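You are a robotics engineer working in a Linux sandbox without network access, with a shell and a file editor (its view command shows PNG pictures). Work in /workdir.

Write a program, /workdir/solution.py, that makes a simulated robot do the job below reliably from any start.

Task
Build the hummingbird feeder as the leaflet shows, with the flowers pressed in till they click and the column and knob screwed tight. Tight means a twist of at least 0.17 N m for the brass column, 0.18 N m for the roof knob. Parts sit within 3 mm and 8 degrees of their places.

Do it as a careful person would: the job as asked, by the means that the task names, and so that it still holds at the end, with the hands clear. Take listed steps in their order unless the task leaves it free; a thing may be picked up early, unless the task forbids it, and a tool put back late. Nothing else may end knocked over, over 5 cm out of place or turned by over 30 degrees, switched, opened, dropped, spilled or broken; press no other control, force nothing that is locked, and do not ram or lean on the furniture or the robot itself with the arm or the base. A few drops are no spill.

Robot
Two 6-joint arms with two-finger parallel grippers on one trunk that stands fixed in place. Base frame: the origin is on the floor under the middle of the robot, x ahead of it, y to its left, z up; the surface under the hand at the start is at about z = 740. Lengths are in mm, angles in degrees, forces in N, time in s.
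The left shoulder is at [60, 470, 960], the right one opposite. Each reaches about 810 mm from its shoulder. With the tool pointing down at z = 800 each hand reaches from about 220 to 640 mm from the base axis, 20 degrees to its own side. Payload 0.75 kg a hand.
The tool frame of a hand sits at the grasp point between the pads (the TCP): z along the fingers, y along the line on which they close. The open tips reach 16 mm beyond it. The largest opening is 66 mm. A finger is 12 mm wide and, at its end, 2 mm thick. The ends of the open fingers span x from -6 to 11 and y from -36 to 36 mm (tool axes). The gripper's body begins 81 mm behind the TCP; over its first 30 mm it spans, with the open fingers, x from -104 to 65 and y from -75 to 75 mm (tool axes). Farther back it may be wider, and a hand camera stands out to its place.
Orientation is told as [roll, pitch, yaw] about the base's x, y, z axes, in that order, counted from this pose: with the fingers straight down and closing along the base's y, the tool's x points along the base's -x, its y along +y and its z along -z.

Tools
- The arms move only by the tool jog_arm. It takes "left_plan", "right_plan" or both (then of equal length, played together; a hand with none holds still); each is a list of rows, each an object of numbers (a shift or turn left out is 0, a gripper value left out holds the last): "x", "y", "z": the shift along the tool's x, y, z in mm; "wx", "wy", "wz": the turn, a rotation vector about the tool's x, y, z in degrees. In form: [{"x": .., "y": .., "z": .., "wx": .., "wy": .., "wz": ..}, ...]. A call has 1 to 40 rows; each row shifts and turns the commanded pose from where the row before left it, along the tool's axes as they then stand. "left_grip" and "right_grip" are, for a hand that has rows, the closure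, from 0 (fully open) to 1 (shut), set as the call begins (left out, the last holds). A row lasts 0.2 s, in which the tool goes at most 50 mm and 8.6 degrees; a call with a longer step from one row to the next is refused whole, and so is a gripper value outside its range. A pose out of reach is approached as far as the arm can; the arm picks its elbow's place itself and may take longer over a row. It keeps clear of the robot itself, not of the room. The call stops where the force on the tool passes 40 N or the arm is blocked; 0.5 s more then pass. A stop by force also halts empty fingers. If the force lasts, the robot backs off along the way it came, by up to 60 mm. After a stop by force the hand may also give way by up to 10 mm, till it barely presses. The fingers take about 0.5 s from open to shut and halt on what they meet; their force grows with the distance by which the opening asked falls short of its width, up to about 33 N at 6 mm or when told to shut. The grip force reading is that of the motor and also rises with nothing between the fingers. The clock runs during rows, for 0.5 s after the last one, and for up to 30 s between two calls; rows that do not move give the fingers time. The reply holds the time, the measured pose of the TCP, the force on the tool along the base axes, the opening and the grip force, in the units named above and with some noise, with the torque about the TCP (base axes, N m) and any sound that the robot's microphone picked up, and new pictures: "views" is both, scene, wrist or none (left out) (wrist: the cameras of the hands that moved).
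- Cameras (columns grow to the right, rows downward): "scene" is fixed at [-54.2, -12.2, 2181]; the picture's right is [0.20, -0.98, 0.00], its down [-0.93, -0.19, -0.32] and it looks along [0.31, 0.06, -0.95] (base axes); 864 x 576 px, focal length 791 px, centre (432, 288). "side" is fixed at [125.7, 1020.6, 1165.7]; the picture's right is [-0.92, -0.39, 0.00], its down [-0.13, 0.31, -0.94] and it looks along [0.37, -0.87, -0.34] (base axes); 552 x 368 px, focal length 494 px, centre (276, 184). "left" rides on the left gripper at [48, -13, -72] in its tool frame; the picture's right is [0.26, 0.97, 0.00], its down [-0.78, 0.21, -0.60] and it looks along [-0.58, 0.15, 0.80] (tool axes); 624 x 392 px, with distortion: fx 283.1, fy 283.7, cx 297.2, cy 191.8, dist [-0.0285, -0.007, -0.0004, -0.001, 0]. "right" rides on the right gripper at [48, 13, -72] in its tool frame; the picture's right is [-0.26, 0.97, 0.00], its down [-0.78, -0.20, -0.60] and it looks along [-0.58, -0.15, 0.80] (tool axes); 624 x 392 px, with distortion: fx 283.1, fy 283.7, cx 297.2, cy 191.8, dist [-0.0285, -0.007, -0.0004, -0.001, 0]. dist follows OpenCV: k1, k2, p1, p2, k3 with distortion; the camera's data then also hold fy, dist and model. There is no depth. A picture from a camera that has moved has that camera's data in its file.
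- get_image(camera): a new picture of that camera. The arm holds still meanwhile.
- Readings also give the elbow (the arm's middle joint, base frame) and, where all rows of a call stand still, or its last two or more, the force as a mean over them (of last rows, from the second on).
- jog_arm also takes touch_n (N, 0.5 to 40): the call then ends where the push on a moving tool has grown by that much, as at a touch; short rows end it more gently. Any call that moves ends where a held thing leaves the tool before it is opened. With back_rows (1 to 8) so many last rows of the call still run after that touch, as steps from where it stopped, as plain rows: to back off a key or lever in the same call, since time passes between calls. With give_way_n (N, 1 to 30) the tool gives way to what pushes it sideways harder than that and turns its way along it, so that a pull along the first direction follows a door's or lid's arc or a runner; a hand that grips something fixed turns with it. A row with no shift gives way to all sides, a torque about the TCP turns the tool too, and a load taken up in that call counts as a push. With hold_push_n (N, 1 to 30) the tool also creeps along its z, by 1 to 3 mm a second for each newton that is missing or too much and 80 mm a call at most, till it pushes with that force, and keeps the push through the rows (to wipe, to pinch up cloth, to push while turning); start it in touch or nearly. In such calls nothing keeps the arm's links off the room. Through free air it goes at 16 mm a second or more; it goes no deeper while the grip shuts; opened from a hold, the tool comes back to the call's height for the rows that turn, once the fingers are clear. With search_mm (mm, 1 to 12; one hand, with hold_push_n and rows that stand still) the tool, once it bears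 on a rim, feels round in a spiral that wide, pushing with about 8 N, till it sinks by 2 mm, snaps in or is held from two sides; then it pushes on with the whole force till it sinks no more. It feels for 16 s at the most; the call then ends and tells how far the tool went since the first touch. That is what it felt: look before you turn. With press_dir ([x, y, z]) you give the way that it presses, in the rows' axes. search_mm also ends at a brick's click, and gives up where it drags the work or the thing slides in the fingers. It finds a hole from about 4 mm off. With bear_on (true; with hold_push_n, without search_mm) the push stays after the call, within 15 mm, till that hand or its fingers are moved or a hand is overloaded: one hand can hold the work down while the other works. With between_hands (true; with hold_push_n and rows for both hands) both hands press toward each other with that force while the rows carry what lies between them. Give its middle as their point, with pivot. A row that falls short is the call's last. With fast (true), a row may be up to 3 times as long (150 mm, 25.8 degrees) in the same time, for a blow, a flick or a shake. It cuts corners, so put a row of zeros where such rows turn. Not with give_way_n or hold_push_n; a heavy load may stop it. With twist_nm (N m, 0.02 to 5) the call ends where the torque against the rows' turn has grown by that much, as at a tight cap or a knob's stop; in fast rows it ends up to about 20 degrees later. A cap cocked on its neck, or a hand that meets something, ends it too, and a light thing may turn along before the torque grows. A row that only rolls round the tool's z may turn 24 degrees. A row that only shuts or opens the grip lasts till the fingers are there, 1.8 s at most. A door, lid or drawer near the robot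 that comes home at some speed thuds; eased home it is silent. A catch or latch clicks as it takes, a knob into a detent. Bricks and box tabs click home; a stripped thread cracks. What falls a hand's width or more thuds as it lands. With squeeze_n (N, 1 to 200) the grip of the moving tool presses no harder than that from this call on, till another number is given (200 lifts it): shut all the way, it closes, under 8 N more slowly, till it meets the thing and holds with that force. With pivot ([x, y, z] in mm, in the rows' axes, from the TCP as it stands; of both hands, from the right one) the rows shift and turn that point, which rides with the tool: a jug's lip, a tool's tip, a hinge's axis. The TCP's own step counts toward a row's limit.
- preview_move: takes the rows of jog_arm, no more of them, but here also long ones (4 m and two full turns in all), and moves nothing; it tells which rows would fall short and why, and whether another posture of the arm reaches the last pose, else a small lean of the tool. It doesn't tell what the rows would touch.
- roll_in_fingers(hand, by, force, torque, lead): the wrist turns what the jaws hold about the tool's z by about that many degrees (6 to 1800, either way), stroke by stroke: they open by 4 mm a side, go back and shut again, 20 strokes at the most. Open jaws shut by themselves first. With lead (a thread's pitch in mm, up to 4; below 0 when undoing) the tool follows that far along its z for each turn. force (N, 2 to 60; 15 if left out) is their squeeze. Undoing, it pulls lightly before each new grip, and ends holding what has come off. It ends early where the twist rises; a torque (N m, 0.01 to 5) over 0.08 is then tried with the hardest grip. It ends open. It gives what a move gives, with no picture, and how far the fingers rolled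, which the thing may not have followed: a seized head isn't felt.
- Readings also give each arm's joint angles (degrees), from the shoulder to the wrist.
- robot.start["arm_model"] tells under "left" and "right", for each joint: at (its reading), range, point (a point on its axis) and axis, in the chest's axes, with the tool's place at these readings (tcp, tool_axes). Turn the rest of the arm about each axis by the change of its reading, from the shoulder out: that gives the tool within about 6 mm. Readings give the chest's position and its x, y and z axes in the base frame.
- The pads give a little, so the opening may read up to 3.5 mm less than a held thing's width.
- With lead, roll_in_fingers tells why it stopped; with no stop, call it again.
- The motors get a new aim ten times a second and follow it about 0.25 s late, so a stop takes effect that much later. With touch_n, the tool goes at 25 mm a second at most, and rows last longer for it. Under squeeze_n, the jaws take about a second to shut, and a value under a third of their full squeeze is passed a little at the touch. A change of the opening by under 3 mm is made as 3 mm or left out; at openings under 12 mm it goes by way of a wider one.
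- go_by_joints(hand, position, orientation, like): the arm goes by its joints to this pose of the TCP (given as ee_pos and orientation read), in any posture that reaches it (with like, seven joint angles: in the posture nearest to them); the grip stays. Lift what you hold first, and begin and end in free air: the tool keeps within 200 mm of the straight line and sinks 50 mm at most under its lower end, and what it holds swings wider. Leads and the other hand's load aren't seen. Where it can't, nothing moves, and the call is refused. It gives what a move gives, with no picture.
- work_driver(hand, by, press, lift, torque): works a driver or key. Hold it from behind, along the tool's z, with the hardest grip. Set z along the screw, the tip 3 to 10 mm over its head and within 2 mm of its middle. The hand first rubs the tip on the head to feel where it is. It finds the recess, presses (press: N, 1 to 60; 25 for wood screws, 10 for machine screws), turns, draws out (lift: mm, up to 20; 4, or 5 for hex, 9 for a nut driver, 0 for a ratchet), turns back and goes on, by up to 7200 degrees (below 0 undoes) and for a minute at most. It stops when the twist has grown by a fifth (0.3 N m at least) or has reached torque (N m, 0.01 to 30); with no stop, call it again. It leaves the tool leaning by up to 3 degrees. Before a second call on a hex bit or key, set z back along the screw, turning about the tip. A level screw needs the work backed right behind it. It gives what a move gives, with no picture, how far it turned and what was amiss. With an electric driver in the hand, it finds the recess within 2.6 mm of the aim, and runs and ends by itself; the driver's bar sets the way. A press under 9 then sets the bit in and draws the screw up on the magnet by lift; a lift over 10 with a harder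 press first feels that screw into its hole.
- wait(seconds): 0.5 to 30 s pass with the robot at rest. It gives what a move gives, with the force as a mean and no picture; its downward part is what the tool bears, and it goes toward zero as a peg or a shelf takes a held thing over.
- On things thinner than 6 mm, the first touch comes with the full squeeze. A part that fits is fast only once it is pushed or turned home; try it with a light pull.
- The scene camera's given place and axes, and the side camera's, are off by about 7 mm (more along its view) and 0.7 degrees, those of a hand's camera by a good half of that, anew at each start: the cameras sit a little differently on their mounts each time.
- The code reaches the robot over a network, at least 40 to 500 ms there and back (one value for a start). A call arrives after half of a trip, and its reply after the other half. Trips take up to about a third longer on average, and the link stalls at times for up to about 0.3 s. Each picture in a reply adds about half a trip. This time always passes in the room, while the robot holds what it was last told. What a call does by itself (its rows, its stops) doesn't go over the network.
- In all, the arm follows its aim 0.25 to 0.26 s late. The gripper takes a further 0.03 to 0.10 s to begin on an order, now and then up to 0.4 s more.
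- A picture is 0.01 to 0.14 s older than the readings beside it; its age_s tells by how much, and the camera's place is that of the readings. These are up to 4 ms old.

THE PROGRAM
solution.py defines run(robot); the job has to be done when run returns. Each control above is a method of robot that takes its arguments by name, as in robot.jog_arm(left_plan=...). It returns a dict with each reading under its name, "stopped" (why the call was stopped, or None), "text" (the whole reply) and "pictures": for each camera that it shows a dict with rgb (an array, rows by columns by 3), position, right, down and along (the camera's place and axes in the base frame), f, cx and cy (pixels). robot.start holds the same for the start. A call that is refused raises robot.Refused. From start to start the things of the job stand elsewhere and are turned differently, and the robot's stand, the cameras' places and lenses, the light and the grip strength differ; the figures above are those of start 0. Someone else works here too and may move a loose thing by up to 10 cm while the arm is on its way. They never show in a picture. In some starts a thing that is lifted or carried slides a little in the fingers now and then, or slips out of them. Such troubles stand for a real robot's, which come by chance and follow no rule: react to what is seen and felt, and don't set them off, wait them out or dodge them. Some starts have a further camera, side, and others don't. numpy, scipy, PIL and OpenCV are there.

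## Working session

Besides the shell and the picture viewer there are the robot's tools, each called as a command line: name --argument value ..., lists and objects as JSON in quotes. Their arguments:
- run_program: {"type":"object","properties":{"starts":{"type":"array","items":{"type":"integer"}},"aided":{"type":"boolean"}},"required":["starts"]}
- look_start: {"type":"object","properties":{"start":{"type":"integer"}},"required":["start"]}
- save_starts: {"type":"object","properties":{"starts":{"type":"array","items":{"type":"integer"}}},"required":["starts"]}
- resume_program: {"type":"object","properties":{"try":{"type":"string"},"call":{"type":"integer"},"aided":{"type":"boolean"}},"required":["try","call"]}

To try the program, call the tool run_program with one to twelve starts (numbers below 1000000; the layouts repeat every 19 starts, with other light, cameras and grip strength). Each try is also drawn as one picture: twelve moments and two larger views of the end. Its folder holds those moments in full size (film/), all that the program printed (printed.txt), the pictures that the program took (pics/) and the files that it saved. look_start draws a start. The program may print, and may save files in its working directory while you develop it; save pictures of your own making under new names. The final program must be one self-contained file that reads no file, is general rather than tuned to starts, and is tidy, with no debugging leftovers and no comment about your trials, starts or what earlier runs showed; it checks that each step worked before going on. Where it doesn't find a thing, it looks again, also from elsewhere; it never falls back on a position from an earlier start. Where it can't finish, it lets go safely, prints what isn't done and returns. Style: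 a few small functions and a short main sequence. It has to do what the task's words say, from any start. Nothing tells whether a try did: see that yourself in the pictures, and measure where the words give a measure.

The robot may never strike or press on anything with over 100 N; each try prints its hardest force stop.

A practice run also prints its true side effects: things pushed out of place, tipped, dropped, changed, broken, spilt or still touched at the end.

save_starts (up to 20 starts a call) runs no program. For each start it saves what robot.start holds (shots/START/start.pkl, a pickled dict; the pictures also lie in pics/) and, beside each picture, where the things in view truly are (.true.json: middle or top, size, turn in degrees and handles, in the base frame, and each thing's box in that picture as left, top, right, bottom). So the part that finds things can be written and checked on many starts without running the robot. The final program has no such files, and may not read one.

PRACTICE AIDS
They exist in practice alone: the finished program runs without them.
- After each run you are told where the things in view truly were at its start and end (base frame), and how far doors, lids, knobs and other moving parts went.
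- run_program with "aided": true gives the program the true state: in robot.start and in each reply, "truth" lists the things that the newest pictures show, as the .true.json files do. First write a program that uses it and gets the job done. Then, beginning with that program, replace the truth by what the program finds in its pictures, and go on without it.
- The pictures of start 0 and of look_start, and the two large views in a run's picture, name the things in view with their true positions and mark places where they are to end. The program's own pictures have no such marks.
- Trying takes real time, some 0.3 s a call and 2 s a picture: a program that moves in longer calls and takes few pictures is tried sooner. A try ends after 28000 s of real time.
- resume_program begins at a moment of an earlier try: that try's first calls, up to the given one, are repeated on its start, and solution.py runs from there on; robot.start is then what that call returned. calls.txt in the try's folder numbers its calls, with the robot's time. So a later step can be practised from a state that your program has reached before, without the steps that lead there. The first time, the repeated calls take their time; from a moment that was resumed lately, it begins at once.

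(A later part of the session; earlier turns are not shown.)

resume_program --try "030_start0" --call 509 --aided true

```text
start 0: the program ran to its end; ended at 1199 s after 164 calls; force stops 0; side effects: wfeeder column is still touched; picture: runs/031_start0/film.png
truly, at the start (base frame, mm): feeder foot middle [535.0, 43.0, 824.0], turned -90.0 degrees; ant moat middle [390.0, 308.0, 757.0], turned -125.0 degrees; bamboo spacer middle [503.0, 305.0, 757.0], turned 70.0 degrees; perch ring middle [500.0, 472.0, 750.0], turned 92.0 degrees; nectar basin middle [546.0, 194.0, 754.0], turned -86.0 degrees; feeder cover middle [549.0, -109.0, 750.0], turned -86.0 degrees; feeder roof middle [538.0, -267.0, 757.0], turned -90.0 degrees; feeder flower middle [363.0, -202.0, 753.0], turned 90.0 degrees; feeder flower middle [428.0, 136.0, 753.0], turned 38.0 degrees; feeder flower middle [327.0, -88.0, 753.0], turned -63.0 degrees; feeder flower middle [404.0, 34.0, 753.0], turned -102.0 degrees; brass column middle [346.0, -154.0, 751.0], turned -180.0 degrees; roof knob middle [436.0, -325.0, 763.0], turned 165.0 degrees; shaft cap middle [435.0, -441.0, 758.0], turned -90.0 degrees; crab trap leaflet middle [731.0, -157.0, 873.0], turned 90.0 degrees
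truly, at the end (base frame, mm): feeder foot middle [495.0, 82.0, 831.0], turned 111.0 degrees; ant moat middle [499.0, 87.0, 782.0], turned 108.0 degrees; bamboo spacer middle [497.0, 83.0, 816.0], turned -106.0 degrees; perch ring middle [494.0, 81.0, 843.0], turned -157.0 degrees; nectar basin middle [492.0, 78.0, 866.0], turned -160.0 degrees; feeder cover middle [490.0, 76.0, 890.0], turned 111.0 degrees; feeder roof middle [538.0, -267.0, 757.0], turned -90.0 degrees; feeder flower middle [363.0, -202.0, 753.0], turned 90.0 degrees; feeder flower middle [530.0, 91.0, 892.0], turned -125.0 degrees; feeder flower middle [475.0, 116.0, 889.0], turned -144.0 degrees; feeder flower middle [505.0, 36.0, 884.0], turned 69.0 degrees; brass column middle [485.0, 71.0, 946.0], turned -114.0 degrees; roof knob middle [436.0, -325.0, 763.0], turned 165.0 degrees; shaft cap middle [435.0, -441.0, 758.0], turned -90.0 degrees; steel thumb nut middle [435.0, -511.0, 757.0], turned -90.0 degrees; little crank middle [500.0, -529.0, 781.0], turned -90.0 degrees
0.2 -0.4] 0.05  [([517.0, 39.0, 941.0], 77.0, 0)] [([517.0, 39.0, 824.0], -133.0, 0)]
2 548 [ 1.2 -1.   1.4] 21.1 [ 1.5 -1.7  2.1] [-1.3 -2.5  2.6 -0.1] 0.03  [-3.3 -3.   3.3 -0. ] 0.07  [([515.0, 40.0, 941.0], 18.0, 1)] [([515.0, 39.0, 825.0], -134.0, 1)]
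3 557 [1.9 1.5 0.8] 21.7 [ 0.6 -1.7  1.6] [-1.5 -3.1  2.  -0.2] 0.04  [-4.  -3.8  2.6 -0.5] 0.05  [([513.0, 41.0, 941.0], -35.0, 1)] [([513.0, 40.0, 825.0], -136.0, 1)]
4 567 [1.5 1.3 0.8] 22.4 [ 0.6 -1.9  2. ] [-2.7 -3.   2.4  0. ] 0.09  [-4.4 -3.9  3.6 -0.3] 0.08  [([513.0, 43.0, 941.0], -77.0, 1)] [([512.0, 40.0, 826.0], -138.0, 1)]
5 577 [ 2.3  1.3 -0.4] 21.4 [ 0.5 -2.   1.3] [-4.9 -6.4  1.5 -0.9] 0.08  [-7.4 -6.3  3.1 -0.4] 0.07  [([509.0, 42.0, 941.0], -88.0, 1)] [([507.0, 40.0, 826.0], -143.0, 1)]
6 587 [ 3.6  4.5 -1.2] 18.3 [1.  0.6 0.7] [-4.  -6.6  0.8 -0.4] 0.11  [-6.6 -7.4  2.9  0.1] 0.13  [([508.0, 47.0, 943.0], -93.0, 3)] [([504.0, 42.0, 827.0], -148.0, 3)]
7 596 [ 5.2  5.9 -2.6] 16.8 [1.5 2.5 0. ] [-4.1 -4.5  0.8  0. ] 0.12  [-6.  -7.   3.  -0.4] 0.15  [([507.0, 53.0, 944.0], -93.0, 5)] [([502.0, 45.0, 829.0], -151.0, 5)]
8 605 [ 5.4  4.6 -2.9] 16.2 [ 2.4  2.8 -0.5] [-4.3 -6.   0.1 -0.4] 0.14  [-6.4 -4.8  3.3  0.1] 0.18  [([507.0, 57.0, 945.0], -92.0, 6)] [([499.0, 48.0, 830.0], -157.0, 6)]
9 614 [ 8.1  5.9 -0.6] 13.4 [3.8 1.5 2. ] [-8.  -9.6  2.9  0. ] 0.24  [-6.  -6.1  8.3  0.4] 0.27  [([503.0, 64.0, 947.0], -90.0, 9)] [([492.0, 51.0, 832.0], -167.0, 9)]
10 623 [ 3.9  5.3 -4.9] 11.9 [ 2.5  1.5 -1.5] [-5.5 -7.   1.1  0.6] 0.26  [-4.2 -6.9  5.3  0. ] 0.35  [([503.0, 69.0, 947.0], -90.0, 10)] [([490.0, 53.0, 833.0], -169.0, 10)]
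11 633 [ 6.9  4.3 -0.9] 10.6 [ 3.  -0.7  1.7] [-10.9  -8.7   4.3   0.5] 0.3  [-1.8 -4.2 12.5 -0. ] 0.31  [([503.0, 78.0, 948.0], -84.0, 13)] [([487.0, 57.0, 836.0], -175.0, 13)]
12 642 [ 1.6  4.6 -6.4] 10.8 [ 0.8  3.8 -2.4] [-3.3 -8.7 -0.1  0.5] 0.33  [-3.6 -2.8  4.4  0.2] 0.31  [([501.0, 78.0, 948.0], -93.0, 13)] [([486.0, 57.0, 835.0], -176.0, 13)]
13 651 [ 3.6  4.7 -8.3] 11.8 [ 1.1  1.6 -4.9] [-7.  -9.5 -2.   0.9] 0.32  [-1.9 -2.5  4.3 -0.2] 0.34  [([503.0, 79.0, 948.0], -108.0, 13)] [([484.0, 60.0, 836.0], 178.0, 13)]
14 660 [ 4.7  5.8 -9.4] 9.5 [ 0.1  1.2 -8.5] [ -8.4 -11.3  -6.6   0.8] 0.38  [-4.3 -4.6  0.3  0.8] 0.53  [([499.0, 80.0, 948.0], -154.0, 12)] [([477.0, 72.0, 835.0], 156.0, 12)]
15 669 [ 2.3  5.1 -7. ] 11.1 [ 2.   4.6 -6.4] [ 0.3 -2.8 -6.8  0.7] 0.11  [-1.3 -4.2 -6.8  0.4] 0.15  [([504.0, 82.0, 942.0], -178.0, 2)] [([503.0, 86.0, 826.0], 110.0, 2)]
```

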